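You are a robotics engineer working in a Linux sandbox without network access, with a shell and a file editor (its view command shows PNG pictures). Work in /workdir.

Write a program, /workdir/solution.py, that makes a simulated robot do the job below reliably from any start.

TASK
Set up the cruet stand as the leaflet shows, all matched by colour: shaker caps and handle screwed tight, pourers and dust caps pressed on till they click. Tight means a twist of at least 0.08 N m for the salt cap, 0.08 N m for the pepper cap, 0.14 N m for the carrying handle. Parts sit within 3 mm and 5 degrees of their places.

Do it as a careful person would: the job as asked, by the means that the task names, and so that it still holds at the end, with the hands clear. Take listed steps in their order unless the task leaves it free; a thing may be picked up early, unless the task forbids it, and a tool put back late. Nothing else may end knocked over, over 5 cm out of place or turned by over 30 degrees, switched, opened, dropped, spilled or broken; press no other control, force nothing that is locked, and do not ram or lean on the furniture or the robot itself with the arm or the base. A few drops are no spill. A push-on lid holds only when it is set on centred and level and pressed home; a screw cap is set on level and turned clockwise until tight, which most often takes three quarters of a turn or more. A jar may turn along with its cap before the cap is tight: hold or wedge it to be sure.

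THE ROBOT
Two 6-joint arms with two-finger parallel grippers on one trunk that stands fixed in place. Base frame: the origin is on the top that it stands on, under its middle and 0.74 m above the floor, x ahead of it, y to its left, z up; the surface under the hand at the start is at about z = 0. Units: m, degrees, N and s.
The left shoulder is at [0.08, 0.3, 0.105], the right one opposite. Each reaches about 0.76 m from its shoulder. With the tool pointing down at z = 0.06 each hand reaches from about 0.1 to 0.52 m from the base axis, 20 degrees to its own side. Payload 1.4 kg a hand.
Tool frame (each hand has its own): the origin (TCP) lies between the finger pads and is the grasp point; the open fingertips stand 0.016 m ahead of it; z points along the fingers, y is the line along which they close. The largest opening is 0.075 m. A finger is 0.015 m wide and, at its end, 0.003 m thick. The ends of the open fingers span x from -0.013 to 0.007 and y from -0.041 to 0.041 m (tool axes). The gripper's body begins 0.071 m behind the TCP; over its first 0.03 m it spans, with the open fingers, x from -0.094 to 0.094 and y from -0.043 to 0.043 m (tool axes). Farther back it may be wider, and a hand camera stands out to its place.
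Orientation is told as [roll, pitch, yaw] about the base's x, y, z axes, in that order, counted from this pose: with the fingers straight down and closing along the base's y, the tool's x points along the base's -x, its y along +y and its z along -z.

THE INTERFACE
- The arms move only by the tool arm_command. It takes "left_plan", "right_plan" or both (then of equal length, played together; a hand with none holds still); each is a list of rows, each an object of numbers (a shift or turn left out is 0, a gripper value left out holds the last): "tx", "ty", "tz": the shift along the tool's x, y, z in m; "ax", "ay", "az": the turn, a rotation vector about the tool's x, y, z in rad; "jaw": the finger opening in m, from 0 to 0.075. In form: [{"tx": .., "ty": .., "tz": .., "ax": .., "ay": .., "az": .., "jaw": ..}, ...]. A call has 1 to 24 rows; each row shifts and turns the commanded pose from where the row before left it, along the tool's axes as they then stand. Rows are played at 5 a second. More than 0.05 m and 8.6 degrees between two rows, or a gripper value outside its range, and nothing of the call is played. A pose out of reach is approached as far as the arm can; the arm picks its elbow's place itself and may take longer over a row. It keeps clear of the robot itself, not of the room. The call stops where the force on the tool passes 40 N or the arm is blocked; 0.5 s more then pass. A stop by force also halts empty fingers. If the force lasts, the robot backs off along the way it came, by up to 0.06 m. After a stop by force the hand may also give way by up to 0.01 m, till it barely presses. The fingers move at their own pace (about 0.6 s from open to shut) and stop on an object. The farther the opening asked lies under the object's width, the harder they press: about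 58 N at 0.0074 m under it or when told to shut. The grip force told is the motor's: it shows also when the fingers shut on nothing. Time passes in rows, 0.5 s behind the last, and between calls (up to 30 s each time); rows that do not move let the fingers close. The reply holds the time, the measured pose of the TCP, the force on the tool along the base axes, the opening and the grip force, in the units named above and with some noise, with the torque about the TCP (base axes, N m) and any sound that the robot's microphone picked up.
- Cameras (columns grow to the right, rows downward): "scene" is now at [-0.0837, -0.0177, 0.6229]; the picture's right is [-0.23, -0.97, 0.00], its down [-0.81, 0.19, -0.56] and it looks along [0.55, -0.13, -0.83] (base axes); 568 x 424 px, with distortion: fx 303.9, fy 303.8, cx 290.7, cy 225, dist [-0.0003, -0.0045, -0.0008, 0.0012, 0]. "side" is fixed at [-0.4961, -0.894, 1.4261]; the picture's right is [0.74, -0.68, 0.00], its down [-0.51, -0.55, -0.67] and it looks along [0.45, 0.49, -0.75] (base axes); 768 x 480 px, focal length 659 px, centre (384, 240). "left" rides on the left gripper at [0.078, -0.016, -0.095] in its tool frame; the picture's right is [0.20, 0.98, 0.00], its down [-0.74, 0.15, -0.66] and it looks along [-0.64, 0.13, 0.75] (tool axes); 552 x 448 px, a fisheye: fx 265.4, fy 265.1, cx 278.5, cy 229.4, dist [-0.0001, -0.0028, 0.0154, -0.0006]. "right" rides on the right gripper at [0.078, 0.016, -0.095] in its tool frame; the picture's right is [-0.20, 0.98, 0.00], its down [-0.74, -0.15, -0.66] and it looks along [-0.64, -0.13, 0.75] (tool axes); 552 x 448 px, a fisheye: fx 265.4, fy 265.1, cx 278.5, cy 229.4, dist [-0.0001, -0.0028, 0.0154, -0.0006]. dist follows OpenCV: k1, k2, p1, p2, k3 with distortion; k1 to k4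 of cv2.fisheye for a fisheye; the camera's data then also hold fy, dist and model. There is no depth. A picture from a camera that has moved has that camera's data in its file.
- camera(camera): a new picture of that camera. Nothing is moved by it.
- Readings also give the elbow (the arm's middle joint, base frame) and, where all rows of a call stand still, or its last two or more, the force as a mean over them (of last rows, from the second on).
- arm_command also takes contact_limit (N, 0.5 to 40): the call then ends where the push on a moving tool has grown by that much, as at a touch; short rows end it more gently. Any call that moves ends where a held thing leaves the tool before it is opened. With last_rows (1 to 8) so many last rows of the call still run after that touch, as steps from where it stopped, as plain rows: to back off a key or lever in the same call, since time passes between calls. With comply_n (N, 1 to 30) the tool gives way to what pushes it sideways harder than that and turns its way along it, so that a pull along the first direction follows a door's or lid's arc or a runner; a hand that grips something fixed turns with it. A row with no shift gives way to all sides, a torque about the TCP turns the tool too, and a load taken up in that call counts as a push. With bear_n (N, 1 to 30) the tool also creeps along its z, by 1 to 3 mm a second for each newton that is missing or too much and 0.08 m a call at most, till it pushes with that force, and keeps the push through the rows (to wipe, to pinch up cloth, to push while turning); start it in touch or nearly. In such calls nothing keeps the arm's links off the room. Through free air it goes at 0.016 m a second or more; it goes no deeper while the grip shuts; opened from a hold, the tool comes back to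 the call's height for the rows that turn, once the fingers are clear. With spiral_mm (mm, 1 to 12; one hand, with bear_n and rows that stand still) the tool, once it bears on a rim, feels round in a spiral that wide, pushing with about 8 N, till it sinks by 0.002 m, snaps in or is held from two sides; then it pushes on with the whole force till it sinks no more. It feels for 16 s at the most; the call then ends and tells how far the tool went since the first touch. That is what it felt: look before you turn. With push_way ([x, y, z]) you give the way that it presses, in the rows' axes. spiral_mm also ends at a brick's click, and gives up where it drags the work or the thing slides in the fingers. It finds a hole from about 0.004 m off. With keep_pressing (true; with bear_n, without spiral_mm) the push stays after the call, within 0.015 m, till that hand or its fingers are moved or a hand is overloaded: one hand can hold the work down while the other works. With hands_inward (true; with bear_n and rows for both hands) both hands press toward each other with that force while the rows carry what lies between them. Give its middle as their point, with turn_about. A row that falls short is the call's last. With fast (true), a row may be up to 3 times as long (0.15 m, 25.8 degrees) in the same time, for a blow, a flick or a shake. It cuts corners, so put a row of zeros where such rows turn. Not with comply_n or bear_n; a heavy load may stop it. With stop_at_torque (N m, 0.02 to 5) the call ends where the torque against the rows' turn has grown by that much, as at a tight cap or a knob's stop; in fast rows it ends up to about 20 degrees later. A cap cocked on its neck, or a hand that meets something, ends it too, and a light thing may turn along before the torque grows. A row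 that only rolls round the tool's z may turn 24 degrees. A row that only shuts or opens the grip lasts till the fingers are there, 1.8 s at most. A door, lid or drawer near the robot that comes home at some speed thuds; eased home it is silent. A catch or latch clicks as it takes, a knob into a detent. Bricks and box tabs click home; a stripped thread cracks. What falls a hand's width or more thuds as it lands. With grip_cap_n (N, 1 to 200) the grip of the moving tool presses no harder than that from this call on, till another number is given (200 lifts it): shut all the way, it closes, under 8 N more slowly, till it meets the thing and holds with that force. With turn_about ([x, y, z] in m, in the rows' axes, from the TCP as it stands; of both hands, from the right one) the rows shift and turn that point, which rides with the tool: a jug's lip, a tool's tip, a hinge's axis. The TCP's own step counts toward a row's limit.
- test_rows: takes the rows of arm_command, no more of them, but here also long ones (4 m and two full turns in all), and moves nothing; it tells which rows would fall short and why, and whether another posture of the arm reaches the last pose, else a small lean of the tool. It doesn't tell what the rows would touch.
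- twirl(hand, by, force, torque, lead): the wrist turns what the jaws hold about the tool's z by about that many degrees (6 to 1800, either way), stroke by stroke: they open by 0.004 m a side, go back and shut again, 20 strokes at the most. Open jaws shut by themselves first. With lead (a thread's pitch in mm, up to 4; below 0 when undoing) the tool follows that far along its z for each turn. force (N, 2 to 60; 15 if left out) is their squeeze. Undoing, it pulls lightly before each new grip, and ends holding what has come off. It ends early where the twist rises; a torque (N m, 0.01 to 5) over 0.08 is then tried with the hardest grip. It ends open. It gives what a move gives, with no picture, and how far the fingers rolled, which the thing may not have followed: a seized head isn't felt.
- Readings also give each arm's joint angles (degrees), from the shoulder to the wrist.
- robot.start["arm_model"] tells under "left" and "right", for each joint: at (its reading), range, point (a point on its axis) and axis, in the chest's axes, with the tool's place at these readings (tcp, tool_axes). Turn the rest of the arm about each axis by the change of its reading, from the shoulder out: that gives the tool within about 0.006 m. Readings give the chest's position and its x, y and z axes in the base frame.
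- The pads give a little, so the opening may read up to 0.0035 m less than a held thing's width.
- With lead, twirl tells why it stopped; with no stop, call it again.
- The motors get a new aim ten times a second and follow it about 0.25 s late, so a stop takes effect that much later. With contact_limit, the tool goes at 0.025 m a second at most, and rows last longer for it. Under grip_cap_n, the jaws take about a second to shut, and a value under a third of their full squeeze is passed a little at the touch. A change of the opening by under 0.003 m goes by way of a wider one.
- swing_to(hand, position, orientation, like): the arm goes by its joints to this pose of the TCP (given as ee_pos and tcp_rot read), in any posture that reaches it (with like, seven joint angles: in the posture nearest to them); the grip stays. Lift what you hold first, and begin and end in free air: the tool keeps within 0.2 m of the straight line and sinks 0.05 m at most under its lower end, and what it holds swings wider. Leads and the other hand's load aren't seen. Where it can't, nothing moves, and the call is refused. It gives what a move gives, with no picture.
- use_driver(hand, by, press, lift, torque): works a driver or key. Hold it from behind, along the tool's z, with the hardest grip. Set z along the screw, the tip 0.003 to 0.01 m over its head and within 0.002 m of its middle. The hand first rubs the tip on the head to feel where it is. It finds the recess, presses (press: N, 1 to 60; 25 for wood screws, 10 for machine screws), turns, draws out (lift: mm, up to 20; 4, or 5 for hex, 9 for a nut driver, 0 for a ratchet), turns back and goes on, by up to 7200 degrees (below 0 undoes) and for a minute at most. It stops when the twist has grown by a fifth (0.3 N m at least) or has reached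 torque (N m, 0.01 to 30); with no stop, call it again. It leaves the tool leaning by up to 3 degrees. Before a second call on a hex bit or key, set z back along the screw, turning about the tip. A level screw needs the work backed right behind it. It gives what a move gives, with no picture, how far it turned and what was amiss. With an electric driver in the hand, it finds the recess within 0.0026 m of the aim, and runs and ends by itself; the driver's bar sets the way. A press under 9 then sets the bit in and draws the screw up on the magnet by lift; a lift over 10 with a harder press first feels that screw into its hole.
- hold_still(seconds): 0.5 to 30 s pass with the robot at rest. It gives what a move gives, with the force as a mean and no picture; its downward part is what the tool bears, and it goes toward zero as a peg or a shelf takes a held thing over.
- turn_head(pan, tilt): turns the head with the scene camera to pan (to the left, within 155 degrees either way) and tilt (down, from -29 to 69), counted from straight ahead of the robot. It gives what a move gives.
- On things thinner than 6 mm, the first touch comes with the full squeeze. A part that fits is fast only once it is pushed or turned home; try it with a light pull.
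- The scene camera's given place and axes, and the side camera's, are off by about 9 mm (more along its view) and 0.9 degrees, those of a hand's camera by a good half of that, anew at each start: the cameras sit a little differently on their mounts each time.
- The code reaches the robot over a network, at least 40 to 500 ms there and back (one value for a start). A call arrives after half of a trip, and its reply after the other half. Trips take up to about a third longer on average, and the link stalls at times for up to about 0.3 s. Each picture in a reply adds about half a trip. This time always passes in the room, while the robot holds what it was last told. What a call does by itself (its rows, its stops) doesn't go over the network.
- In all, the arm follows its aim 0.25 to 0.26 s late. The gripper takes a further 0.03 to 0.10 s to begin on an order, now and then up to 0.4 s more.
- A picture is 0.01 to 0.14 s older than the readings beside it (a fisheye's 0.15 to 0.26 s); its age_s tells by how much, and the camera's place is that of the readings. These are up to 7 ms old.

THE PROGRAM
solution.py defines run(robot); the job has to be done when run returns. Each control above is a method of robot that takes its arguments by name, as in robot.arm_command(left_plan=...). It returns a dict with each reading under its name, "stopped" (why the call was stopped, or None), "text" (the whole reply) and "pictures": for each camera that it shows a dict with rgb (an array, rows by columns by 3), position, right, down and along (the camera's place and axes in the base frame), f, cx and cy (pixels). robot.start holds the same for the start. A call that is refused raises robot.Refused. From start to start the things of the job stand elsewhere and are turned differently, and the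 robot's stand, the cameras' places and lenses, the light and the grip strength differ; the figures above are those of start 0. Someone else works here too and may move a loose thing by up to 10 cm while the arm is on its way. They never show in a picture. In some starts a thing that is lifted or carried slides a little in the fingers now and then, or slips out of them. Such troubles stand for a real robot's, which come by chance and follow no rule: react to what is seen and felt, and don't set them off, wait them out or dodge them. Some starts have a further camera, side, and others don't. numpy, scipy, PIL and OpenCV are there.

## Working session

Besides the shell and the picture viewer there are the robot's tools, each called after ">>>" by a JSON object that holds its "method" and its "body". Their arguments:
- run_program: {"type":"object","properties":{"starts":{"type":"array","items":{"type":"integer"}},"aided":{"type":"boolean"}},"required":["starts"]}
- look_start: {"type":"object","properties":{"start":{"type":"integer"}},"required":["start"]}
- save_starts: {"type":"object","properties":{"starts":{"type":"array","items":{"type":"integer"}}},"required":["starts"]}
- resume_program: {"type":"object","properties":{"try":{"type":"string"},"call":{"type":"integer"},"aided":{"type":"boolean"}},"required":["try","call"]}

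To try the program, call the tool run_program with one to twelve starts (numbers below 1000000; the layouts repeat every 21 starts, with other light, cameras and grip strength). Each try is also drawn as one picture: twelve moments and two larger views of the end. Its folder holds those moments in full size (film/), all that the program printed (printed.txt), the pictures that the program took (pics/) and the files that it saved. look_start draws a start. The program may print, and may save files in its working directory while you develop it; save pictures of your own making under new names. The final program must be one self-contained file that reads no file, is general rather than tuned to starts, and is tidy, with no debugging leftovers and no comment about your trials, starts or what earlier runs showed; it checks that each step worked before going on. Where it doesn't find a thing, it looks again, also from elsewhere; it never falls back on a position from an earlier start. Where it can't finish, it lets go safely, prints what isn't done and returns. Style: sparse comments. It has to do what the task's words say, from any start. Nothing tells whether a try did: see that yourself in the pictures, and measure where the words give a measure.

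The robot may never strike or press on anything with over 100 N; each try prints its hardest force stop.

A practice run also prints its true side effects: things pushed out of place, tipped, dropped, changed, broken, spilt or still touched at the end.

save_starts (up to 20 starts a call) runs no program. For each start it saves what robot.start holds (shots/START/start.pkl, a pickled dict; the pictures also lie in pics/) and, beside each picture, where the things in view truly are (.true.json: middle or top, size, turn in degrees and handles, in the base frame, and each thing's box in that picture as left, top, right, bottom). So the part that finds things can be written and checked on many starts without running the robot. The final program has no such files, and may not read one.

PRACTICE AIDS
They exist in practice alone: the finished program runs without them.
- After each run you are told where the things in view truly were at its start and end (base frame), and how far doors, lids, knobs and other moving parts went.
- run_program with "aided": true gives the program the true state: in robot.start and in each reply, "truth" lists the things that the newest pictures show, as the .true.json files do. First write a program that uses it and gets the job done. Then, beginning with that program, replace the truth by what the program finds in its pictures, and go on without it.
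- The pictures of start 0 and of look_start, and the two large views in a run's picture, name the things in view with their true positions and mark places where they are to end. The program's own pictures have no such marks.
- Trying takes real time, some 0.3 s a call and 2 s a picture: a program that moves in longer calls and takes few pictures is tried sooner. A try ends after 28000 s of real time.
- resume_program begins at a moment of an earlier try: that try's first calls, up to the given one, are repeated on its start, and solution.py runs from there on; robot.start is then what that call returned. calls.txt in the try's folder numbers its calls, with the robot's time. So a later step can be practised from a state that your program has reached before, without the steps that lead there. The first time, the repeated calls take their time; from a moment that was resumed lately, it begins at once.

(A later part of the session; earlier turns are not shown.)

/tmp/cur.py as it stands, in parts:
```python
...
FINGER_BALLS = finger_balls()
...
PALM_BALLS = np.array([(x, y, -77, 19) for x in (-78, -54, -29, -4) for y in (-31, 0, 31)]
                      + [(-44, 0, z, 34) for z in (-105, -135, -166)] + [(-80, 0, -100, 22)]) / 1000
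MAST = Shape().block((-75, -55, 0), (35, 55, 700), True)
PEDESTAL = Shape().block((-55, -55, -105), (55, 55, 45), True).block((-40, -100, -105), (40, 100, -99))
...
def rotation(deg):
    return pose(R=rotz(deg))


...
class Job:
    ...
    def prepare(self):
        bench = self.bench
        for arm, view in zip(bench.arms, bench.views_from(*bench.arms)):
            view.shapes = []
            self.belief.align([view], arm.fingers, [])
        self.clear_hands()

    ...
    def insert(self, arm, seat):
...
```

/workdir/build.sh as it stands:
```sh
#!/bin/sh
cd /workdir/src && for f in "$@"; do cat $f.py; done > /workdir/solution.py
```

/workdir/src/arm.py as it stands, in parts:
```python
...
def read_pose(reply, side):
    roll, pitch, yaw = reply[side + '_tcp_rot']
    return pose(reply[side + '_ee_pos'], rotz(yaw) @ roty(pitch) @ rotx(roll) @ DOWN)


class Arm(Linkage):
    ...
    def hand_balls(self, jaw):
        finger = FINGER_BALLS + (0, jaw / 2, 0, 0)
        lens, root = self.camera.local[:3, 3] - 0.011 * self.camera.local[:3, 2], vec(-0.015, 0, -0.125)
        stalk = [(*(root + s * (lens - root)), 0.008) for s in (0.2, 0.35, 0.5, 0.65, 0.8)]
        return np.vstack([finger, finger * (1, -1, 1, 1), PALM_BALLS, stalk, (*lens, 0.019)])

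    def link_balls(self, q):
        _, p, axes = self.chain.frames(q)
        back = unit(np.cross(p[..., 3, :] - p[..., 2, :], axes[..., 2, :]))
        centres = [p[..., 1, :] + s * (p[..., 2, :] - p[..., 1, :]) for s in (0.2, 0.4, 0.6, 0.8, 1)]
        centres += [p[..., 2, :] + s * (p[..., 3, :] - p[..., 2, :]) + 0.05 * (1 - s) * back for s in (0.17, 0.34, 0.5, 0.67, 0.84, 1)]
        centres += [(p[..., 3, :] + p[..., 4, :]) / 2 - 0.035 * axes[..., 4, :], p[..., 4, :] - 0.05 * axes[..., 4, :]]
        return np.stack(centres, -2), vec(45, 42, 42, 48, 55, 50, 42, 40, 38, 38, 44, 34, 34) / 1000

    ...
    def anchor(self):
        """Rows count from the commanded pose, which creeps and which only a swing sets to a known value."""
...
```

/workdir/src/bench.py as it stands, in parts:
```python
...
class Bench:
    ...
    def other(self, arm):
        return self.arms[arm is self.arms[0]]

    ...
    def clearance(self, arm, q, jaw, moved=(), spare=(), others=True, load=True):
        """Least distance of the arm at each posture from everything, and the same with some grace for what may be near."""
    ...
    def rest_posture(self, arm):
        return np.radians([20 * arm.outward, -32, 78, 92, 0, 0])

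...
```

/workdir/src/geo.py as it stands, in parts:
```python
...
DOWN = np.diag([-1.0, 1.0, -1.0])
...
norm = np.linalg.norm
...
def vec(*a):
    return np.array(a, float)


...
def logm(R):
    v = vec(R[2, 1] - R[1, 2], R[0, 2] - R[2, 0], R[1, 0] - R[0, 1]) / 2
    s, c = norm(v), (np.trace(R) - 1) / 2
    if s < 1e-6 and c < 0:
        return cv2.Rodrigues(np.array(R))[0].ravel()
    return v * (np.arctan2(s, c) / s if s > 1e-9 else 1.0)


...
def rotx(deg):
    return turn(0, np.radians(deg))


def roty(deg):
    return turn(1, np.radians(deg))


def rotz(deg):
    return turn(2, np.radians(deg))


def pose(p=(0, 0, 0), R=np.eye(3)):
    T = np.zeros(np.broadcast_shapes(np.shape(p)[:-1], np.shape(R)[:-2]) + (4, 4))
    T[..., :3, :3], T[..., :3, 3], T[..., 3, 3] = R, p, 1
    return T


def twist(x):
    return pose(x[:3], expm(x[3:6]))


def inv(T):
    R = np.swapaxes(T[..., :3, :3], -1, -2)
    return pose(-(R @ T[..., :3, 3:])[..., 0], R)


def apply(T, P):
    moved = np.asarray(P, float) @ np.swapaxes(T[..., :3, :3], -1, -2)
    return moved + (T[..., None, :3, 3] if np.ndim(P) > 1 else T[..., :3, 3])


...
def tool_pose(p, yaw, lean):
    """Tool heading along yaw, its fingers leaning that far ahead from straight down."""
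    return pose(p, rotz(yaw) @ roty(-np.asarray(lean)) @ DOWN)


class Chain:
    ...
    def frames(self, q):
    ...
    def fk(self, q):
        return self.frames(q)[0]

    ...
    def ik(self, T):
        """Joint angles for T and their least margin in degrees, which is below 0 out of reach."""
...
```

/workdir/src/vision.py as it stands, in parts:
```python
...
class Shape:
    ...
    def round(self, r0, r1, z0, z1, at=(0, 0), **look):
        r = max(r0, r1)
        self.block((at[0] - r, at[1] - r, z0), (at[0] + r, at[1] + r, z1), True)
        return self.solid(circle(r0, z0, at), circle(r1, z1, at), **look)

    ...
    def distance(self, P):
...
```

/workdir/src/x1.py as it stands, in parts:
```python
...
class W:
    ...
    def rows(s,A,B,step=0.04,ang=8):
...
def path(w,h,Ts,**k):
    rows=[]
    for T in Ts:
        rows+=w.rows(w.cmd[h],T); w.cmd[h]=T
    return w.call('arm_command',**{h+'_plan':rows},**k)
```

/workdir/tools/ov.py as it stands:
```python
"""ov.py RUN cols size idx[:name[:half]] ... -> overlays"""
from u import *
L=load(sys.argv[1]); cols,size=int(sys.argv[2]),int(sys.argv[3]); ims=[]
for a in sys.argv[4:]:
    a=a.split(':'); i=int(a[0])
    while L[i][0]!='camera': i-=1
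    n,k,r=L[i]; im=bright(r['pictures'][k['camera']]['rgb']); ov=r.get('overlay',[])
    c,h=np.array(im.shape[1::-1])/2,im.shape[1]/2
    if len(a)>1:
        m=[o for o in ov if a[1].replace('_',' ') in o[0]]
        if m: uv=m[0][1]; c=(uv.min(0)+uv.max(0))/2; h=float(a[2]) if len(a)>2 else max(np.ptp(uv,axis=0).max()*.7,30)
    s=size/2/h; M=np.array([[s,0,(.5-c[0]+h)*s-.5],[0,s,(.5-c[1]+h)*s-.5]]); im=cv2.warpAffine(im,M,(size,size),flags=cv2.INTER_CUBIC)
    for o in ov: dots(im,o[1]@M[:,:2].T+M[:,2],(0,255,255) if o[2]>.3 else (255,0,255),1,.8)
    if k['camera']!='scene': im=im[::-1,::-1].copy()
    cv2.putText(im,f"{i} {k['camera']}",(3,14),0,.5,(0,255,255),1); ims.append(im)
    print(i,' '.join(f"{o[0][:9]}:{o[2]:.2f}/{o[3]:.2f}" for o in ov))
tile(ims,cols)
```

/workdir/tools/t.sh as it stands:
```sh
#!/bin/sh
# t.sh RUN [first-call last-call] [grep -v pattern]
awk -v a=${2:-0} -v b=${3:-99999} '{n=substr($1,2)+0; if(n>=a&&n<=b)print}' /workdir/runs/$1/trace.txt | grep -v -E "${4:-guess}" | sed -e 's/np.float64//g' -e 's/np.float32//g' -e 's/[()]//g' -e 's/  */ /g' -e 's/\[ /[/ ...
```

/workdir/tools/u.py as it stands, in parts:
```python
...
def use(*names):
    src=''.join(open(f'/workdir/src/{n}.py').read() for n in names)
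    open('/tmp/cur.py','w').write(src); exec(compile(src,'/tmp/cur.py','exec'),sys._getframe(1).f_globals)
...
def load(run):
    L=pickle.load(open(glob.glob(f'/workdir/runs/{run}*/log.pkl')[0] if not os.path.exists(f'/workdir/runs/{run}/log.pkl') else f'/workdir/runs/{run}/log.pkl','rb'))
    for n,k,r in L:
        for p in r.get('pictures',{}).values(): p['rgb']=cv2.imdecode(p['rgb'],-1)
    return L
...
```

```bash
cd /workdir; tools/t.sh 014_start6 500 900 'guess|sees|hold changed' | cut -c1-150
```

```text
[501 879s] reach miss [0.4 1.5 0.7] 
[502 881s] width 45.8 46.0 
[520 910s] entry miss [0.5 0.6] tilt 0.9 yaw -0.1 h 12.2 | est [1.3 -0.1 30.2] t1.7 y-0.1 true [1 0 29] t2 y90
[521 914s] in 8 | est [0.7 -0.2 15] t1.0 y0.0 true [1 0 15] t2 y90
[524 917s] down | est [1 -1.9 1.4] t0.9 y0.2 true [1 -1 1] t2 y90
[529 923s] released | est [-0.1 -0.1 0.2] t0.3 y-1.1 true [-1 0 0] t0 y90
[529 923s] DONE | est [-0.1 -0.1 0.2] t0.3 y-1.1 true [-1 0 0] t0 y90
[529 923s] == oil pourer 
[529 923s] pick left 40 19.0 
[538 940s] reach miss [-0.8 0.4 1] 
[539 943s] width 24.6 26.0 
[558 973s] entry miss [-2.2 2] tilt 0.5 yaw 0.1 h 13.3 | est [0.8 -1.1 27.3] t1.3 y127.6 true [0 -1 27] t1 y126
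[564 982s] entry miss [-1.2 0.8] tilt 0.5 yaw -0.0 h 9.6 | est [0.5 -0 23.6] t0.9 y127.5 true [-1 0 23] t1 y125
[570 992s] entry miss [-0.5 0.8] tilt 0.1 yaw 0.3 h 10.7 | est [-0.6 0.1 24.7] t1.3 y127.8 true [-2 0 24] t2 y125
[571 996s] in 8 | est [0.5 -0.8 9.8] t0.5 y127.8 true [-1 -1 9] t0 y125
[574 999s] down | est [0.6 -0.7 -0] t1.5 y126.3 true [0 -1 1] t1 y124
[575 1002s] TEXT snap 
[575 1002s] push 5 [1.6 -1.3 8.2] | est [-0.2 0.2 -1.5] t1.5 y126.3 true [1 -1 1] t1 y124
[580 1006s] released | est [0.1 0.3 -0] t0.2 y126.9 true [0 0 0] t0 y124
[580 1006s] DONE | est [0.1 0.3 -0] t0.2 y126.9 true [0 0 0] t0 y124
[580 1006s] == vinegar pourer 
[580 1006s] pick right 20 19.0 
[588 1021s] reach miss [5.2 -0.6 4.5] 
[590 1024s] reach miss [2.2 -0.6 1.7] 
[591 1026s] width 24.8 26.0 
[612 1060s] entry miss [-1 0.7] tilt 1.9 yaw -0.2 h 10.5 | est [-1.8 0.6 24.5] t0.5 y44.8 true [-2 0 24] t1 y40
[620 1074s] entry miss [-0.4 1.5] tilt 0.4 yaw 0.2 h 8.9 | est [-1.7 0.8 22.9] t1.5 y45.2 true [-2 1 22] t1 y40
[624 1078s] entry miss [1.6 -0.9] tilt 0.3 yaw -0.5 h 10.7 | est [-0.2 -1.6 24.7] t1.9 y44.5 true [0 -2 24] t1 y40
[627 1082s] entry miss [0 0.7] tilt 0.1 yaw -0.1 h 10.3 | est [-1.4 0.1 24.3] t1.4 y44.9 true [-1 0 24] t0 y41
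[628 1087s] in 8 | est [0.5 -0.3 8.1] t0.9 y44.9 true [1 1 8] t2 y41
[631 1090s] down | est [0.8 0.7 0.8] t0.6 y43.8 true [0 0 1] t1 y41
[632 1093s] TEXT snap 
[632 1093s] push 5 [1.9 0.7 6.8] | est [0.4 -0.4 -1] t0.4 y43.8 true [0 0 0] t0 y41
[637 1097s] released | est [0.4 0 -0.1] t0.3 y43.8 true [0 0 0] t0 y41
[637 1097s] DONE | est [0.4 0 -0.1] t0.3 y43.8 true [0 0 0] t0 y41
[637 1097s] == oil dust cap 
[637 1097s] pick left 40 11.0 
[642 1110s] TEXT left hand out of reach, approached as far as the arm can: row 4 row 4: the arm would meet the robot's body; s 
[646 1114s] reach miss [0.3 -1.9 -0.7] 
[647 1117s] width 14.6 15.0 
[662 1138s] entry miss [0.3 0.9] tilt 1.5 yaw 0.6 h 12.9 | est [-1 1.8 25.9] t2.9 y53.1 true [-2 1 26] t3 y57
[669 1150s] entry miss [0.5 0.7] tilt 0.6 yaw 0.4 h 12.9 | est [-0.7 1.4 25.9] t1.2 y52.9 true [-1 1 25] t2 y57
[670 1154s] in 8 | est [0.8 0 11.7] t0.8 y53.0 true [1 -1 12] t1 y57
[671 1158s] TEXT snap 
[673 1158s] down | est [0.1 -0.2 0.3] t1.6 y52.4 true [0 0 -0] t1 y57
[679 1164s] released | est [0 0.1 -0.1] t0.1 y52.3 true [0 0 -0] t0 y56
[679 1164s] DONE | est [0 0.1 -0.1] t0.1 y52.3 true [0 0 -0] t0 y56
[679 1164s] == vinegar dust cap 
[679 1164s] pick right 30 11.0 
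[687 1180s] reach miss [1.8 -0.2 -0.4] 
[688 1183s] width 14.4 15.0 
[705 1210s] entry miss [1.2 1.2] tilt 0.9 yaw -0.2 h 12.3 | est [-2.5 0.6 25.3] t1.9 y-105.2 true [-4 1 25] t4 y-104
[708 1214s] entry miss [0.9 -0.9] tilt 0.3 yaw -0.2 h 12.2 | est [-1.3 -0.9 25.2] t2.0 y-105.2 true [-3 -1 25] t4 y-104
[711 1218s] entry miss [0.1 0.1] tilt 0.9 yaw -0.2 h 9.2 | est [-1.7 -0.5 22.2] t0.5 y-105.2 true [-3 -1 22] t3 y-104
[712 1222s] in 8 | est [0.8 -0.2 6.8] t1.6 y-105.2 true [0 1 8] t1 y-104
[713 1226s] TEXT snap 
[715 1226s] down | est [0.7 -0.1 -0.2] t2.6 y-104.0 true [-1 0 -0] t1 y-104
[720 1231s] released | est [0.5 -0.1 -0.3] t0.1 y-103.5 true [0 0 -0] t0 y-104
[720 1231s] DONE | est [0.5 -0.1 -0.3] t0.1 y-103.5 true [0 0 -0] t0 y-104
[720 1231s] == carrying handle 
[720 1231s] pick right 90 100.0 
[726 1248s] TEXT right hand out of reach, approached as far as the arm can: row 3 row 3: the arm would meet the robot's body; 
[726 1248s] TROUBLE the right arm was stopped on its way 
[730 1254s] == carrying handle 
[730 1254s] pick right 90 100.0 
[734 1260s] TEXT right hand out of reach, approached as far as the arm can: row 3 row 3: the arm would meet the robot's body; 
[734 1260s] TROUBLE the right arm was stopped on its way 
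[738 1267s] == carrying handle 
[738 1267s] pick right 90 100.0 
[742 1273s] TEXT right hand out of reach, approached as far as the arm can: row 3 row 3: the arm would meet the robot's body; 
[742 1273s] TROUBLE the right arm was stopped on its way 
[746 1280s] == carrying handle 
[746 1280s] pick right 90 100.0 
[750 1286s] TEXT right hand out of reach, approached as far as the arm can: row 3 row 3: the arm would meet the robot's body; 
[750 1286s] TROUBLE the right arm was stopped on its way 
[754 1293s] == carrying handle 
[754 1293s] pick right 90 100.0 
[758 1299s] TEXT right hand out of reach, approached as far as the arm can: row 3 row 3: the arm would meet the robot's body; 
[758 1299s] TROUBLE the right arm was stopped on its way 
[762 1305s] == carrying handle 
[762 1305s] pick right 90 100.0 
[766 1311s] TEXT right hand out of reach, approached as far as the arm can: row 3 row 3: the arm would meet the robot's body; 
[766 1311s] TROUBLE the right arm was stopped on its way 
[770 1318s] == carrying handle 
[770 1318s] pick right 90 100.0 
[774 1324s] TEXT right hand out of reach, approached as far as the arm can: row 3 row 3: the arm would meet the robot's body; 
[774 1324s] TROUBLE the right arm was stopped on its way 
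```

```bash
cd /workdir; cat > /tmp/a.py <<'E'
import sys; sys.path.insert(0,'/workdir/tools')
from u import *
for run,idx in (('014_start3',(-1,-2)),('014_start6',(642,726,734))):
    L=load(run)
    for i in idx:
        n,k,r=L[i]
        print(run,i,n,{a:(len(b) if isinstance(b,list) else b) for a,b in k.items()})
        print('\n'.join(l[:400] for l in r['text'].split('\n') if not l.startswith(('truth','chest','head')) and ('force' not in l[:22]) and 'torque' not in l[:15] and 'width' not in l[:15]))
        print()
E
python /tmp/a.py
```

```text
014_start3 -1 arm_command {'right_plan': 9}
time_s: 43.8
left_ee_pos: [0.2377, 0.3649, 0.2957]
left_tcp_rot: [-0.9, -42.7, 20.6]
left_joint angles: [-20.9, -32.8, 0.0, 92.6, 77.5, 89.0, -0.2]
left_elbow: [-0.0548, 0.2561, 0.327]
right_ee_pos: [0.1724, -0.3774, 0.3035]
right_tcp_rot: [-56.4, -14.3, 65.4]
right_joint angles: [15.9, -59.4, 0.0, 107.5, 78.5, 115.9, -55.0]
right_elbow: [-0.1389, -0.357, 0.2401]
right joints allow a turn about the tool's z of: [0.0, -60.0]

014_start3 -2 turn_head {'pan': -55, 'tilt': 50}
time_s: 41.0
left_ee_pos: [0.2378, 0.3648, 0.2958]
left_tcp_rot: [-0.9, -42.7, 20.6]
left_joint angles: [-20.9, -32.8, 0.0, 92.5, 77.5, 89.0, -0.2]
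left_elbow: [-0.0548, 0.2561, 0.327]
right_ee_pos: [0.2735, -0.3872, 0.3031]
right_tcp_rot: [-27.0, -27.4, 37.2]
right_joint angles: [-17.2, -23.2, 0.0, 85.8, 79.8, 86.0, -46.4]
right_elbow: [-0.02, -0.2751, 0.3481]

014_start6 642 arm_command {'left_plan': 5}
time_s: 1109.5
left_ee_pos: [0.254, 0.2052, 0.0621]
left_tcp_rot: [-0.8, -38.9, -29.3]
left_joint angles: [23.6, -40.3, 0.0, 150.8, 30.9, 85.7, -4.4]
left_elbow: [-0.078, 0.3599, 0.3059]
left hand out of reach, approached as far as the arm can: row 4 (row 4: the arm would meet the robot's body; short by 0.004 m and 0.0 degrees)
right_ee_pos: [0.2346, -0.3562, 0.2957]
right_tcp_rot: [2.5, -41.8, -21.5]
right_joint angles: [-19.1, -32.9, 0.0, 92.0, 79.1, 89.0, 1.7]
right_elbow: [-0.0571, -0.2589, 0.327]
left joints allow a turn about the tool's z of: [120.0, -140.0]

014_start6 726 arm_command {'right_plan': 5}
time_s: 1247.6
left_ee_pos: [0.2327, 0.3613, 0.2918]
left_tcp_rot: [-0.8, -41.0, 20.4]
left_joint angles: [-20.3, -32.8, 0.0, 92.6, 79.2, 89.2, 0.1]
left_elbow: [-0.0549, 0.2571, 0.327]
right_ee_pos: [0.0841, -0.4332, 0.0785]
right_tcp_rot: [2.0, -0.4, 2.3]
right_joint angles: [-63.9, -26.1, 0.0, 135.1, 72.6, 88.9, -66.2]
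right_elbow: [0.0182, -0.2139, 0.342]
right hand out of reach, approached as far as the arm can: row 3 (row 3: the arm would meet the robot's body; short by 0.013 m and 0.0 degrees)
right joints allow a turn about the tool's z of: [210.0, -50.0]

014_start6 734 arm_command {'right_plan': 5}
time_s: 1260.5
left_ee_pos: [0.2323, 0.362, 0.2931]
left_tcp_rot: [-0.8, -41.2, 20.6]
left_joint angles: [-20.5, -32.8, 0.0, 92.3, 79.2, 89.3, 0.1]
left_elbow: [-0.0549, 0.2571, 0.327]
right_ee_pos: [0.0855, -0.4334, 0.0788]
right_tcp_rot: [2.1, -0.8, 2.5]
right_joint angles: [-63.9, -26.1, 0.0, 135.0, 72.7, 88.4, -66.4]
right_elbow: [0.018, -0.2139, 0.342]
right hand out of reach, approached as far as the arm can: row 3 (row 3: the arm would meet the robot's body; short by 0.012 m and 0.0 degrees)
right joints allow a turn about the tool's z of: [210.0, -50.0]
```

```bash
cd /workdir; tools/t.sh 014_start6 32 78 'zzz' | cut -c1-150; tools/t.sh 014_start4 0 900 'guess|sees|hold changed|turn |width' | cut -c1-150 | tail -62
```

```text
[32 51s] == salt shaker 
[32 51s] pick left 20 34.0 
[35 55s] guess salt shaker 0.46 
[35 55s] sees salt shaker [0.43, 0.32, 1.0, 0.53, 0.51, 1.0] 
[37 57s] guess salt shaker 0.54 
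[37 57s] sees salt shaker [0.56, 0.26, 1.0] 
[37 57s] TROUBLE the salt shaker is not seen where it should be 
[43 67s] guess None 0.00 
[43 67s] == salt shaker 
[43 67s] pick right 20 34.0 
[46 72s] guess salt shaker 0.48 
[46 72s] sees salt shaker [0.42, 0.53, 1.0, 0.61, 0.66, 1.0] 
[48 75s] guess salt shaker 0.37 
[48 75s] sees salt shaker [0.39, 0.28, 1.0] 
[48 75s] TROUBLE the salt shaker is not seen where it should be 
[55 86s] guess None 0.00 
[55 86s] == salt shaker 
[55 86s] pick right 10 34.0 
[58 91s] guess salt shaker 0.48 
[58 91s] sees salt shaker [0.45, 0.47, 1.0, 0.56, 0.62, 1.0] 
[60 94s] guess salt shaker 0.41 
[60 94s] sees salt shaker [0.43, 0.34, 1.0] 
[62 97s] guess salt shaker 0.41 
[62 97s] sees salt shaker [0.43, 0.31, 1.0] 
[62 97s] reach miss [3.4 -0.9 7.9] 
[64 100s] guess salt shaker 0.39 
[64 100s] sees salt shaker [0.41, 0.28, 1.0] 
[64 100s] TROUBLE the salt shaker is not seen where it should be 
[70 110s] guess None 0.00 
[70 110s] == salt shaker 
[70 110s] pick left 30 34.0 
[73 115s] guess salt shaker 0.50 
[73 115s] sees salt shaker [0.54, 0.31, 1.0, 0.49, 0.51, 1.0] 
[75 117s] guess salt shaker 0.57 
[75 117s] sees salt shaker [0.6, 0.32, 1.0] 
[78 122s] guess salt shaker 0.45 
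[78 122s] sees salt shaker [0.48, 0.38, 1.0] 
[78 122s] reach miss [1.1 -0.3 1.1] 
[277 451s] reach miss [-2 0.7 1] 
[288 471s] stroke done False | est [0 0 4.6] t0.1 y119.0 true [0 0 5] t0 y130
[288 471s] stroke left 10 6.0 170 
[294 482s] reach miss [-2.3 1.1 0.3] 
[305 502s] stroke done False | est [-0.1 -0 3.3] t0.1 y-49.4 true [0 0 3] t0 y-39
[305 502s] stroke left 10 6.0 170 
[310 513s] reach miss [-0.7 1.2 1.3] 
[322 534s] stroke done False | est [-0.3 0 2.3] t0.2 y141.0 true [0 0 2] t0 y152
[322 534s] stroke left 10 6.0 190 
[327 545s] reach miss [-2.8 0.6 0.9] 
[339 567s] stroke done False | est [-0.1 -0.1 1.4] t0.1 y-50.4 true [0 0 1] t0 y-36
[339 567s] stroke left 10 6.0 190 
[345 579s] reach miss [-1.6 1.3 -1] 
[352 589s] stroke done True | est [0.1 -0.1 1.3] t0.0 y-85.7 true [0 0 -0] t0 y-46
[352 589s] DONE | est [0.1 -0.1 1.3] t0.0 y-85.7 true [0 0 -0] t0 y-46
[352 589s] == pepper cap 
[352 589s] pick right 10 8.0 
[357 601s] TEXT right hand out of reach, approached as far as the arm can: row 5 row 5: the arm would meet the robot's body; 
[360 604s] TEXT right hand out of reach, approached as far as the arm can: row 7 row 7: the arm would meet the robot's body; 
[361 604s] reach miss [-0.1 -0.1 16.4] 
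[363 606s] TEXT right hand out of reach, approached as far as the arm can: row 2 row 2: the arm would meet the robot's body; 
[364 606s] reach miss [-0.2 -0.7 14.7] 
[366 609s] TEXT right hand out of reach, approached as far as the arm can: row 1 row 1: the arm would meet the robot's body; 
[367 609s] reach miss [-0.3 -0.9 14.4] 
[369 611s] TEXT right hand out of reach, approached as far as the arm can: row 1 row 1: the arm would meet the robot's body; 
[370 611s] reach miss [-0.3 -0.9 14.3] 
[372 613s] TEXT right hand out of reach, approached as far as the arm can: row 1 row 1: the arm would meet the robot's body; 
[373 613s] reach miss [-0.3 -0.9 14.3] 
[375 616s] TEXT right hand out of reach, approached as far as the arm can: row 1 row 1: the arm would meet the robot's body; 
[376 616s] reach miss [-0.3 -0.9 14.1] 
[376 616s] TROUBLE the fingers do not come to rest round the pepper cap 
[383 628s] == pepper cap 
[383 628s] pick right 20 8.0 
[386 634s] TROUBLE the pepper cap is not seen where it should be 
[389 642s] == pepper cap 
[389 642s] pick right 30 8.0 
[392 648s] TROUBLE the pepper cap is not seen where it should be 
[395 656s] == pepper cap 
[395 656s] pick right 10 6.0 
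[399 664s] TEXT right hand out of reach, approached as far as the arm can: row 4 row 4: the arm would meet the robot's body; 
[402 667s] TEXT right hand out of reach, approached as far as the arm can: row 4 row 4: the arm would meet the robot's body; 
[403 667s] reach miss [-1.4 -0.8 22.5] 
[405 670s] TEXT right hand out of reach, approached as far as the arm can: row 2 row 2: the arm would meet the robot's body; 
[406 670s] reach miss [-1.5 -1.5 20.6] 
[408 672s] TEXT right hand out of reach, approached as far as the arm can: row 1 row 1: the arm would meet the robot's body; 
[409 672s] reach miss [-1.5 -1.6 20.5] 
[411 674s] TEXT right hand out of reach, approached as far as the arm can: row 1 row 1: the arm would meet the robot's body; 
[412 674s] reach miss [-1.5 -1.6 20.4] 
[414 676s] TEXT right hand out of reach, approached as far as the arm can: row 1 row 1: the arm would meet the robot's body; 
[415 676s] reach miss [-1.5 -1.5 20.3] 
[417 678s] TEXT right hand out of reach, approached as far as the arm can: row 1 row 1: the arm would meet the robot's body; 
[418 678s] reach miss [-1.5 -1.6 20.3] 
[418 678s] TROUBLE the fingers do not come to rest round the pepper cap 
[426 692s] == pepper cap 
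[426 692s] pick left 20 8.0 
[432 703s] TROUBLE the pepper cap is not seen where it should be 
[439 717s] == pepper cap 
[439 717s] pick right 0 8.0 
[442 721s] TROUBLE the pepper cap is not seen where it should be 
[444 726s] == pepper cap 
[444 726s] pick right 20 6.0 
[447 732s] TROUBLE the pepper cap is not seen where it should be 
```

```bash
cd /workdir; cat > /tmp/a.py <<'E'
import sys; sys.path.insert(0,'/workdir/tools')
from u import *
use('geo','vision','parts','belief','arm','bench','things','plan','job','dev','x5')
L=load('014_start3')
class R: start=L[0][2]
job=Job(R); b=job.bench; arm=b.arms[1]
print(np.degrees(arm.chain.limits)); print(R.start['arm_model']['right']['range'])
# commanded pose from the last swing
T=None
for i,(n,k,r) in enumerate(L):
    if n=='swing_to' and k['hand']=='right':
        ro,pi,ya=k['orientation']; T=pose(k['position'],rotz(ya)@roty(pi)@rotx(ro)@DOWN)
    if n=='arm_command' and 'right_plan' in k and T is not None:
        for row in k['right_plan']:
            T=T@twist(np.array([row.get(a,0) for a in 'tx ty tz ax ay az'.split()]))
            if i==len(L)-1: print('  ',np.degrees(arm.chain.ik(T)[0]))
        print(i,np.degrees(arm.chain.ik(T)[0]),np.degrees(arm.chain.ik(read_pose(r,'right'))[0]),r['right_joint angles'], r['right_wrist_force'])
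for run,idx,s in (('014_start6',642,0),('014_start6',726,1),('014_start4',357,1),('014_start4',375,1),('014_start4',399,1),('014_start4',417,1)):
    L=load(run); r=L[idx][2]; arm=b.arms[s]; q=arm.chain.ik(read_pose(r,arm.side))[0]
    hand=arm.hand_balls(r[arm.side+'_width']); P=apply(arm.chain.fk(q),hand[:,:3]); links,lr=arm.link_balls(q)
    d=PEDESTAL.distance(P-arm.chain.foot)-hand[:,3]; D=norm(P[:,None]-links[:8],axis=2)-hand[:,3:]-lr[:8]
    m=MAST.distance(P)-hand[:,3]
    print(run,idx,np.degrees(q),'ped',d.min()*1000,hand[d.argmin()]*1000,'links',D.min()*1000,np.unravel_index(D.argmin(),D.shape),len(hand),'mast',m.min()*1000)
E
python /tmp/a.py
```

```text
[[-147.99  -88.02   20.    -74.24  -88.   -118.  ]
 [ 173.01  117.98  161.25  101.76   88.    118.  ]]
[[-148.0, 173.0], [-88.0, 118.0], [0.0, 0.0], [2.0, 175.0], [-88.0, 88.0], [2.0, 178.0], [-118.0, 118.0]]
6 [ 0.07  6.17 44.79 96.32 -1.26  0.89] [ 0.26  7.14 46.1  96.64 -0.72  1.  ] [0.3, 7.2, 0.0, 59.8, 82.9, 89.3, 1.0] [-0.3, 1.2, -3.8]
8 [-20.35 -33.    78.75  91.15   0.23  -0.3 ] [-20.16 -32.83  77.83  92.21  -0.31  -0.11] [-20.0, -32.8, 0.0, 91.5, 78.5, 89.9, 0.1] [0.9, 2.1, 5.1]
17 [-45.32  -9.52  81.35  87.61 -48.11  91.32] [-45.24  -8.41  80.12  88.92 -47.07  90.47] [-45.2, -8.5, 0.0, 94.0, 75.0, 43.0, 90.7] [2.7, -5.7, 5.2]
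19 [-23.17 -20.75  72.39  94.05 -13.27 -18.34] [-23.69 -19.79  71.37  93.47 -14.48 -16.29] [-23.6, -19.8, 0.0, 85.2, 79.6, 75.6, -16.2] [1.6, -2.8, 4.1]
20 [-17.2  -23.84  72.56  94.17  -3.44 -47.25] [-17.31 -23.19  72.07  93.53  -4.1  -46.18] [-17.2, -23.2, 0.0, 85.8, 79.8, 86.0, -46.1] [0.7, -1.6, 2.5]
   [-15.08 -25.95  73.87  93.54  -1.66 -47.22]
   [-11.46 -29.54  76.03  93.42   1.71 -47.74]
   [ -5.87 -35.09  79.37  93.32   6.91 -48.53]
   [ -0.07 -40.84  82.82  93.29  12.29 -49.35]
   [  5.96 -46.83  86.42  93.25  17.91 -50.21]
   [ 12.28 -53.1   90.19  93.22  23.78 -51.1 ]
   [ 16.68 -57.47  92.82  93.26  27.87 -51.73]
   [-161.06  -39.21   96.42  175.02  -29.98  127.95]
   [-161.06  -39.21   96.42  175.02  -29.98  127.95]
23 [-161.06  -39.21   96.42  175.02  -29.98  127.95] [-162.54  -39.06   95.85  176.15  -27.16  126.04] [15.9, -59.4, 0.0, 107.5, 78.5, 115.9, -55.0] [-0.2, -0.4, 4.3]
014_start6 642 [-23.64 -40.28 137.    44.58   4.35   4.41] ped 10.486358843482003 [  84.76  -17.41 -103.41   19.  ] links 49.18002800829878 (np.int64(127), np.int64(0)) 128 mast 223.17063598637074
014_start6 726 [-64.02 -26.13 121.36  86.44  -1.17 -66.34] ped 34.52071133011267 [ -4.  31. -77.  19.] links 47.375647301159226 (np.int64(117), np.int64(0)) 128 mast 344.5447607718205
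014_start4 357 [ 82.32  -8.08 117.12  87.49  13.58 -31.4 ] ped 46.96360774207553 [  84.15   17.07 -103.43   19.  ] links 33.82332480915821 (np.int64(127), np.int64(1)) 128 mast 58.48735926216911
014_start4 375 [ 80.22  -6.19 123.09  79.93  13.19 -32.93] ped 23.553688734637415 [-5.64 30.71 13.7   1.46] links 24.420102024686972 (np.int64(127), np.int64(0)) 128 mast 67.42728366012166
014_start4 399 [ 81.78 -10.89 118.01  87.76  12.85 -35.13] ped 43.45626493813419 [ -5.5   41.25 -52.    12.  ] links 39.203873103589494 (np.int64(127), np.int64(1)) 128 mast 64.79545401288489
014_start4 417 [ 80.66  -8.91 123.43  80.93  12.56 -36.26] ped 28.12935658242686 [-5.64 30.71 13.7   1.46] links 29.87526872449446 (np.int64(127), np.int64(0)) 128 mast 69.76223857823216
```

```bash
cd /workdir; python tools/ov.py 014_start6 4 320 35:salt_sh 37:salt_sh 48:salt_sh 64:salt_sh; cp out/m.png out/m1.png;  python tools/ov.py 014_start4 4 320 355:pepper_cap:40 356:pepper_cap:40 361:pepper_cap:70 385:pepper_cap:40; python -c "
import cv2,numpy as np
cv2.imwrite('/workdir/out/m.png',np.vstack([cv2.imread('/workdir/out/m1.png'),cv2.imread('/workdir/out/m.png')]))"; tools/t.sh 014_start4 352 392 'TEXT|reach' | cut -c1-120
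```

```text
35 board:0.77/0.00 base:0.89/0.63 salt shak:0.53/0.51 pepper sh:0.73/0.76 salt cap:0.85/0.84 pepper ca:0.87/1.00 vinegar c:0.71/0.84 oil poure:0.68/0.75 vinegar p:0.64/0.70 oil dust :0.87/1.00 vinegar d:0.88/1.00 carrying :0.24/0.12
37 board:0.71/0.00 base:0.82/0.41 salt shak:0.56/0.26 pepper sh:0.78/0.67 pepper ca:0.83/1.00 oil cruet:0.83/0.99 vinegar c:0.94/1.00 oil poure:0.75/0.87 oil dust :0.69/1.00 vinegar d:0.83/1.00
48 board:0.69/0.00 base:0.87/0.66 salt shak:0.39/0.28 salt cap:0.87/0.79 oil cruet:0.84/1.00 oil poure:0.71/0.77 oil dust :0.81/1.00
64 board:0.71/0.00 base:0.79/0.68 salt shak:0.41/0.28 salt cap:0.87/0.80 oil cruet:0.91/0.98 oil dust :0.84/1.00
355 board:0.68/0.00 base:0.85/0.54 salt shak:0.71/1.00 pepper sh:0.65/0.98 salt cap:0.81/0.48 pepper ca:0.37/0.98 oil cruet:0.71/0.89 vinegar c:0.71/0.93
356 board:0.70/0.00 base:0.82/0.66 salt shak:0.80/0.98 pepper sh:0.66/0.85 salt cap:0.81/0.52 oil cruet:0.53/0.94 vinegar c:0.58/0.97 oil poure:0.75/0.81 vinegar p:0.60/0.78 oil dust :0.85/1.00
361 board:0.62/0.00 base:0.83/0.36 salt shak:0.76/0.86 pepper sh:0.69/0.95 salt cap:0.82/0.94 pepper ca:0.37/0.92 vinegar c:0.78/0.89 oil poure:0.80/0.87
385 board:0.70/0.00 base:0.87/0.47 salt shak:0.71/1.00 pepper sh:0.68/0.96 salt cap:0.70/0.74 pepper ca:0.29/0.98 oil cruet:0.77/0.95 vinegar c:0.75/0.95
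[352 589s] guess salt cap 0.50 
[352 589s] sees salt cap [0.53, 0.84, 1.0] 
[352 589s] stroke done True | est [0.1 -0.1 1.3] t0.0 y-85.7 true [0 0 -0] t0 y-46
[352 589s] DONE | est [0.1 -0.1 1.3] t0.0 y-85.7 true [0 0 -0] t0 y-46
[352 589s] == pepper cap 
[352 589s] pick right 10 8.0 
[356 598s] guess pepper cap 0.35 
[356 598s] sees pepper cap [0.37, 0.98, 1.0] 
[358 601s] guess pepper cap 0.35 
[358 601s] sees pepper cap [0.37, 0.93, 1.0] 
[361 604s] guess pepper cap 0.35 
[361 604s] sees pepper cap [0.37, 0.92, 1.0] 
[364 606s] guess pepper cap 0.35 
[364 606s] sees pepper cap [0.37, 0.93, 1.0] 
[367 609s] guess pepper cap 0.38 
[367 609s] sees pepper cap [0.4, 0.91, 1.0] 
[370 611s] guess pepper cap 0.38 
[370 611s] sees pepper cap [0.4, 0.91, 1.0] 
[373 613s] guess pepper cap 0.39 
[373 613s] sees pepper cap [0.41, 0.91, 1.0] 
[376 616s] guess pepper cap 0.37 
[376 616s] sees pepper cap [0.39, 0.91, 1.0] 
[376 616s] TROUBLE the fingers do not come to rest round the pepper cap 
[383 628s] guess None 0.00 
[383 628s] == pepper cap 
[383 628s] pick right 20 8.0 
[386 634s] guess pepper cap 0.27 
[386 634s] sees pepper cap [0.29, 0.98, 1.0] 
[386 634s] TROUBLE the pepper cap is not seen where it should be 
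[389 642s] guess None 0.00 
[389 642s] == pepper cap 
[389 642s] pick right 30 8.0 
[392 648s] guess pepper cap 0.21 
[392 648s] sees pepper cap [0.22, 0.98, 1.0] 
[392 648s] TROUBLE the pepper cap is not seen where it should be 
```

View /workdir/out/m.png

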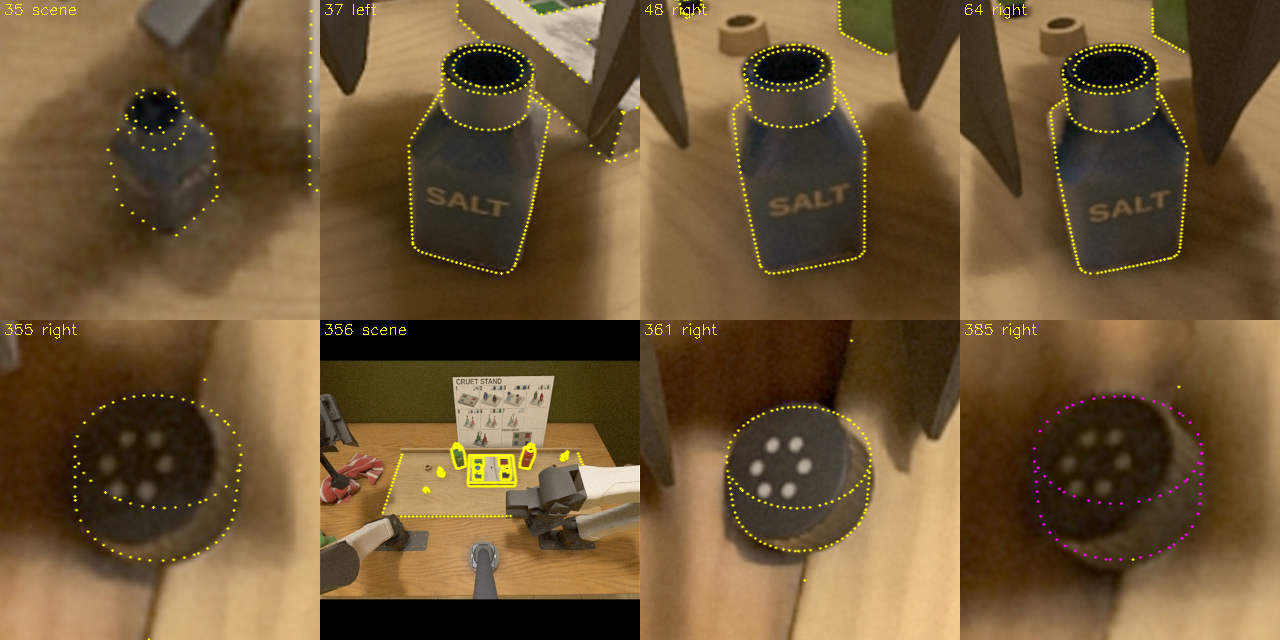

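```bash
cd /workdir; cat > src/x6.py <<'E'


class Finder:
    def __init__(s, *a): pass


def run(robot):
    job = Job(robot); b = job.bench; job.prepare()
    rng = np.random.default_rng(int(abs(robot.start['left_ee_pos'][2]) * 1e5)); out = []; shown = 0
    for arm in b.arms:
        arm.anchor(); q0 = arm.chain.ik(arm.aim)[0]; n = 0
        while n < 350:
            kind = rng.random()
            if kind < 0.7:
                az = rng.uniform(-100, 100); r = rng.uniform(0.06, 0.17); p = arm.chain.foot * (1, 1, 0) + rotz(az) @ vec(r, 0, rng.uniform(0.005, 0.16))
                T = tool_pose(p, az + rng.uniform(-120, 120), rng.uniform(-40, 50)) @ rotation(rng.uniform(-60, 60)); way = rotz(az) @ vec(1, 0, rng.uniform(0, .5))
            else:
                p = vec(rng.uniform(0.03, 0.2), rng.uniform(-0.3, 0.3), rng.uniform(0.005, 0.3))
                T = tool_pose(p, rng.uniform(-180, 180), rng.uniform(-30, 90)) @ rotation(rng.uniform(-90, 90)); way = vec(1, 0, 0)
            fine, m = arm.chain.ik(np.array([pose(way * d) @ T for d in np.linspace(0.13, 0, 20)]))
            w = arm.chain.frames(fine)[1][:, 4] - arm.chain.foot
            good = (m > 1) & (np.hypot(w[:, 0], w[:, 1]) > 0.04)
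            k = np.argmin(np.r_[good, False])
            if k < 10: continue
            fine = fine[:k]
            if b.clearance(arm, fine[:1], 0.075)[0][0] < -0.25: pass
            Q = np.vstack([np.linspace(q0, fine[0], 5)[1:4], fine]); rows = []; A = arm.aim; jaw = rng.choice([0.02, 0.05, 0.075])
            for B in arm.chain.fk(Q):
                E = inv(A) @ B; A = B
                rows.append(dict(zip(('tx', 'ty', 'tz', 'ax', 'ay', 'az'), np.r_[E[:3, 3], logm(E[:3, :3])].tolist())))
            rows[0]['jaw'] = float(jaw)
            try: r = robot.test_rows(**{arm.side + '_plan': rows})
            except robot.Refused as e: r = {'text': 'REFUSED ' + str(e)}
            n += 1; out.append((arm.side, Q, jaw, r['text']))
            if shown < 3: shown += 1; print(list(r), r['text'][:500])
    pickle.dump((out, {k: v for k, v in robot.start.items() if k != 'pictures'}), open('guard.pkl', 'wb'))
E
./build.sh geo vision parts belief arm bench things plan job dev x6
```

```text
(no output)
```

>>> {"method": "run_program", "body": {"starts": [0,1], "aided": true}}

```text
start 0: the program ran to its end; ended at 57 s after 710 calls; force stops 0; side effects: none; picture: runs/015_start0/film.png
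truly, at the start (base frame, m): oil cruet middle [0.49, 0.109, 0.071], turned 72.0 degrees; vinegar cruet middle [0.438, -0.201, 0.071], turned 30.0 degrees; salt shaker middle [0.361, 0.124, 0.047], turned -57.0 degrees; pepper shaker middle [0.396, -0.271, 0.047], turned 63.0 degrees; oil pourer middle [0.484, 0.285, 0.039], turned -79.0 degrees; oil dust cap middle [0.313, 0.208, 0.023], turned 167.0 degrees; vinegar pourer middle [0.484, -0.353, 0.039], turned -62.0 degrees; vinegar dust cap middle [0.324, -0.286, 0.023], turned 16.0 degrees; salt cap middle [0.225, 0.16, 0.02], turned -128.0 degrees; pepper cap middle [0.244, -0.252, 0.02], turned -33.0 degrees; carrying handle middle [0.244, -0.463, 0.113], turned -2.0 degrees; cruet base middle [0.407, -0.038, 0.032], turned -90.0 degrees; cruet board middle [0.367, -0.038, 0.019], turned -90.0 degrees; red striped towel middle [0.355, 0.582, 0.019], its own corners [[0.329, 0.669, 0.013], [0.264, 0.549, 0.001], [0.342, 0.473, 0.002], [0.528, 0.622, 0.002]], 31% lying open; cruet leaflet middle [0.661, -0.004, 0.133], turned -91.0 degrees
truly, at the end (base frame, m): oil cruet middle [0.49, 0.109, 0.071], turned 72.0 degrees; vinegar cruet middle [0.438, -0.201, 0.071], turned 30.0 degrees; salt shaker middle [0.361, 0.124, 0.047], turned -57.0 degrees; pepper shaker middle [0.396, -0.271, 0.047], turned 63.0 degrees; oil pourer middle [0.484, 0.285, 0.039], turned -79.0 degrees; oil dust cap middle [0.313, 0.208, 0.023], turned 167.0 degrees; vinegar pourer middle [0.484, -0.353, 0.039], turned -62.0 degrees; vinegar dust cap middle [0.324, -0.286, 0.023], turned 16.0 degrees; salt cap middle [0.225, 0.16, 0.02], turned -128.0 degrees; pepper cap middle [0.244, -0.252, 0.02], turned -33.0 degrees; carrying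 handle middle [0.244, -0.463, 0.113], turned -2.0 degrees; red striped towel middle [0.355, 0.582, 0.019], its own corners [[0.329, 0.669, 0.013], [0.264, 0.549, 0.001], [0.342, 0.473, 0.002], [0.528, 0.622, 0.002]], 31% lying open; green napkin middle [0.099, 0.633, 0.02], its own corners [[0.121, 0.618, 0.001], [0.083, 0.513, 0.001], [0.146, 0.593, 0.011], [0.082, 0.777, 0.001]], 18% lying open
['stopped', 'text', 'every row is in reach', 'truth', 'pictures'] every row is in reach
['stopped', 'text', 'left hand would fall short', 'truth', 'pictures'] left hand would fall short: row 21, 22, 23 (row 21: the arm would meet the robot's body; short by 0.003 m and 0.0 degrees; no clear posture reaches the last pose from here; it does with the tool turned by [-9.0, 26.0, -11.0] degrees about the base axes)
['stopped', 'text', 'left hand would fall short', 'truth', 'pictures'] left hand would fall short: row 4, 5, 6, 7, 8, 9, 10, 11, 12, 13, 14, 15, 16, 17, 18, 19, 20, 21, 22, 23 (row 4: the arm would meet the robot's body; short by 0.037 m and 5.0 degrees; no clear posture reaches the last pose from here; it does with the tool turned by [14.0, 6.0, -1.0] degrees about the base axes)

start 1: the program ran to its end; ended at 112 s after 710 calls; force stops 0; side effects: none; picture: runs/015_start1/film.png
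truly, at the start (base frame, m): oil cruet middle [0.483, 0.202, 0.071], turned 119.0 degrees; vinegar cruet middle [0.406, -0.176, 0.071], turned -86.0 degrees; salt shaker middle [0.387, 0.241, 0.047], turned -164.0 degrees; pepper shaker middle [0.343, -0.202, 0.047], turned -177.0 degrees; oil pourer middle [0.473, 0.316, 0.039], turned 88.0 degrees; oil dust cap middle [0.292, 0.317, 0.023], turned -115.0 degrees; vinegar pourer middle [0.468, -0.302, 0.039], turned -3.0 degrees; vinegar dust cap middle [0.294, -0.295, 0.023], turned 83.0 degrees; salt cap middle [0.243, 0.221, 0.02], turned 9.0 degrees; pepper cap middle [0.262, -0.227, 0.02], turned 23.0 degrees; carrying handle middle [0.25, -0.378, 0.113], turned -55.0 degrees; cruet base middle [0.407, 0.012, 0.032], turned -90.0 degrees; cruet board middle [0.367, 0.012, 0.019], turned -90.0 degrees; cruet leaflet middle [0.653, 0.06, 0.133], turned -88.0 degrees; red striped towel middle [0.355, 0.632, 0.019], its own corners [[0.329, 0.719, 0.013], [0.264, 0.599, 0.001], [0.342, 0.523, 0.002], [0.528, 0.672, 0.002]], 31% lying open
truly, at the end (base frame, m): oil cruet middle [0.483, 0.202, 0.071], turned 119.0 degrees; vinegar cruet middle [0.406, -0.176, 0.071], turned -86.0 degrees; salt shaker middle [0.387, 0.241, 0.047], turned -164.0 degrees; pepper shaker middle [0.343, -0.202, 0.047], turned -177.0 degrees; oil pourer middle [0.473, 0.316, 0.039], turned 88.0 degrees; oil dust cap middle [0.292, 0.317, 0.023], turned -115.0 degrees; vinegar pourer middle [0.468, -0.302, 0.039], turned -3.0 degrees; vinegar dust cap middle [0.294, -0.295, 0.023], turned 83.0 degrees; salt cap middle [0.243, 0.221, 0.02], turned 9.0 degrees; pepper cap middle [0.262, -0.227, 0.02], turned 23.0 degrees; carrying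 handle middle [0.25, -0.378, 0.113], turned -55.0 degrees; red striped towel middle [0.355, 0.632, 0.019], its own corners [[0.329, 0.719, 0.013], [0.264, 0.599, 0.001], [0.342, 0.523, 0.002], [0.528, 0.672, 0.002]], 31% lying open
['stopped', 'text', 'every row is in reach', 'truth', 'pictures'] every row is in reach
['stopped', 'text', 'every row is in reach', 'truth', 'pictures'] every row is in reach
['stopped', 'text', 'left hand would fall short', 'truth', 'pictures'] left hand would fall short: row 15, 16, 17, 18, 19, 20, 21, 22, 23 (row 15: the arm would meet the robot's body; short by 0.009 m and 0.0 degrees; no clear posture reaches the last pose from here)
```

```bash
cd /workdir; cat > tools/g1.py <<'E'
from u import *
import re,collections
use('geo','vision','parts','belief','arm','bench','things','plan','job','dev','x5')
L=load('014_start3')
class R: start=L[0][2]
job=Job(R); b=job.bench
data=[]; why=collections.Counter()
for f in glob.glob('/workdir/runs/015_*/guard.pkl'):
    out,st=pickle.load(open(f,'rb'))
    for side,Q,jaw,text in out:
        arm=b.arms[side=='right']
        m=re.search(r'\(row (\d+): ([^;]*); short by ([\d.]+) m and ([\d.]+)',text)
        why[m.group(2) if m else text[:30]]+=1
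        if not m: data+= [(arm,q,jaw,0,0) for q in Q[-3:]]; continue
        k=int(m.group(1))-1
        if k>4 and 'body' in m.group(2): data+=[(arm,Q[k-1],jaw,0,1),(arm,Q[k],jaw,1,float(m.group(3)))]
print(why,len(data))
def parts(arm,q,jaw):
    hand=arm.hand_balls(jaw); P=apply(arm.chain.fk(q),hand[:,:3]); links,lr=arm.link_balls(q); nf=2*len(FINGER_BALLS)
    groups={'finger':slice(0,nf),'palm':slice(nf,nf+len(PALM_BALLS)),'cam':slice(nf+len(PALM_BALLS),None)}
    o=b.other(arm); ob=o.link_balls(b.rest_posture(o))
    res={}
    for g,s in list(groups.items())+[('links',None)]:
        p,r=(P[s],hand[s,3]) if s else (links[5:],lr[5:])
        res[g+'-mast']=(MAST.distance(p)-r).min()
        res[g+'-oped']=(PEDESTAL.distance(p-o.chain.foot)-r).min()
        res[g+'-oarm']=(norm(p[:,None]-ob[0],axis=2)-r[:,None]-ob[1]).min()
        if s:
            res[g+'-ped']=(PEDESTAL.distance(p-arm.chain.foot)-r).min()
            res[g+'-upper']=(norm(p[:,None]-links[:5],axis=2)-r[:,None]-lr[:5]).min()
            res[g+'-fore']=(norm(p[:,None]-links[5:8],axis=2)-r[:,None]-lr[5:8]).min()
    return res
if __name__=='__main__':
    rows=[parts(*d[:3]) for d in data]; keys=list(rows[0]); D=np.array([list(r.values()) for r in rows])*1000; y=np.array([d[3] for d in data])
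    for j,k in enumerate(keys):
        f=(y==1)&(D.argmin(1)==j)
        print(k,'min free',np.sort(D[y==0,j])[[0,2,10]].round(),'blocked',f.sum(),np.percentile(D[f,j],[0,25,50,75,100]).round() if f.any() else '')
E
cd tools; python g1.py
```

```text
Counter({"the arm would meet the robot's body": 743, 'every row is in reach': 643, 'the arm would meet the other arm': 14}) 3269
finger-mast min free [-50. -41. -22.] blocked 3 [-19. -14.  -9.  -3.   2.]
finger-oped min free [-8. -7. 22.] blocked 0 
finger-oarm min free [ 0.  1. 40.] blocked 0 
finger-ped min free [-10.  -5.  -2.] blocked 209 [-11.   4.  11.  22.  46.]
finger-upper min free [ 9. 11. 17.] blocked 0 
finger-fore min free [ 99. 120. 125.] blocked 0 
palm-mast min free [-54. -49. -34.] blocked 5 [-57. -53. -37. -21.  13.]
palm-oped min free [24. 28. 63.] blocked 0 
palm-oarm min free [26. 30. 47.] blocked 0 
palm-ped min free [-12.  -8.  -2.] blocked 130 [-17.   4.  12.  20.  45.]
palm-upper min free [10. 19. 24.] blocked 0 
palm-fore min free [75. 75. 75.] blocked 0 
cam-mast min free [-62. -50. -24.] blocked 11 [-67. -41. -34. -12.  44.]
cam-oped min free [-6. 70. 87.] blocked 1 [-3. -3. -3. -3. -3.]
cam-oarm min free [ 2. 30. 71.] blocked 0 
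cam-ped min free [-22. -20. -15.] blocked 185 [-27. -10.  -4.   4.  36.]
cam-upper min free [-14. -13. -12.] blocked 108 [-20. -14.  -8.  -3.  37.]
cam-fore min free [70. 73. 76.] blocked 0 
links-mast min free [-87. -77. -47.] blocked 18 [-82. -54. -38.  -9.  31.]
links-oped min free [18. 45. 57.] blocked 0 
links-oarm min free [25. 32. 58.] blocked 0 
```

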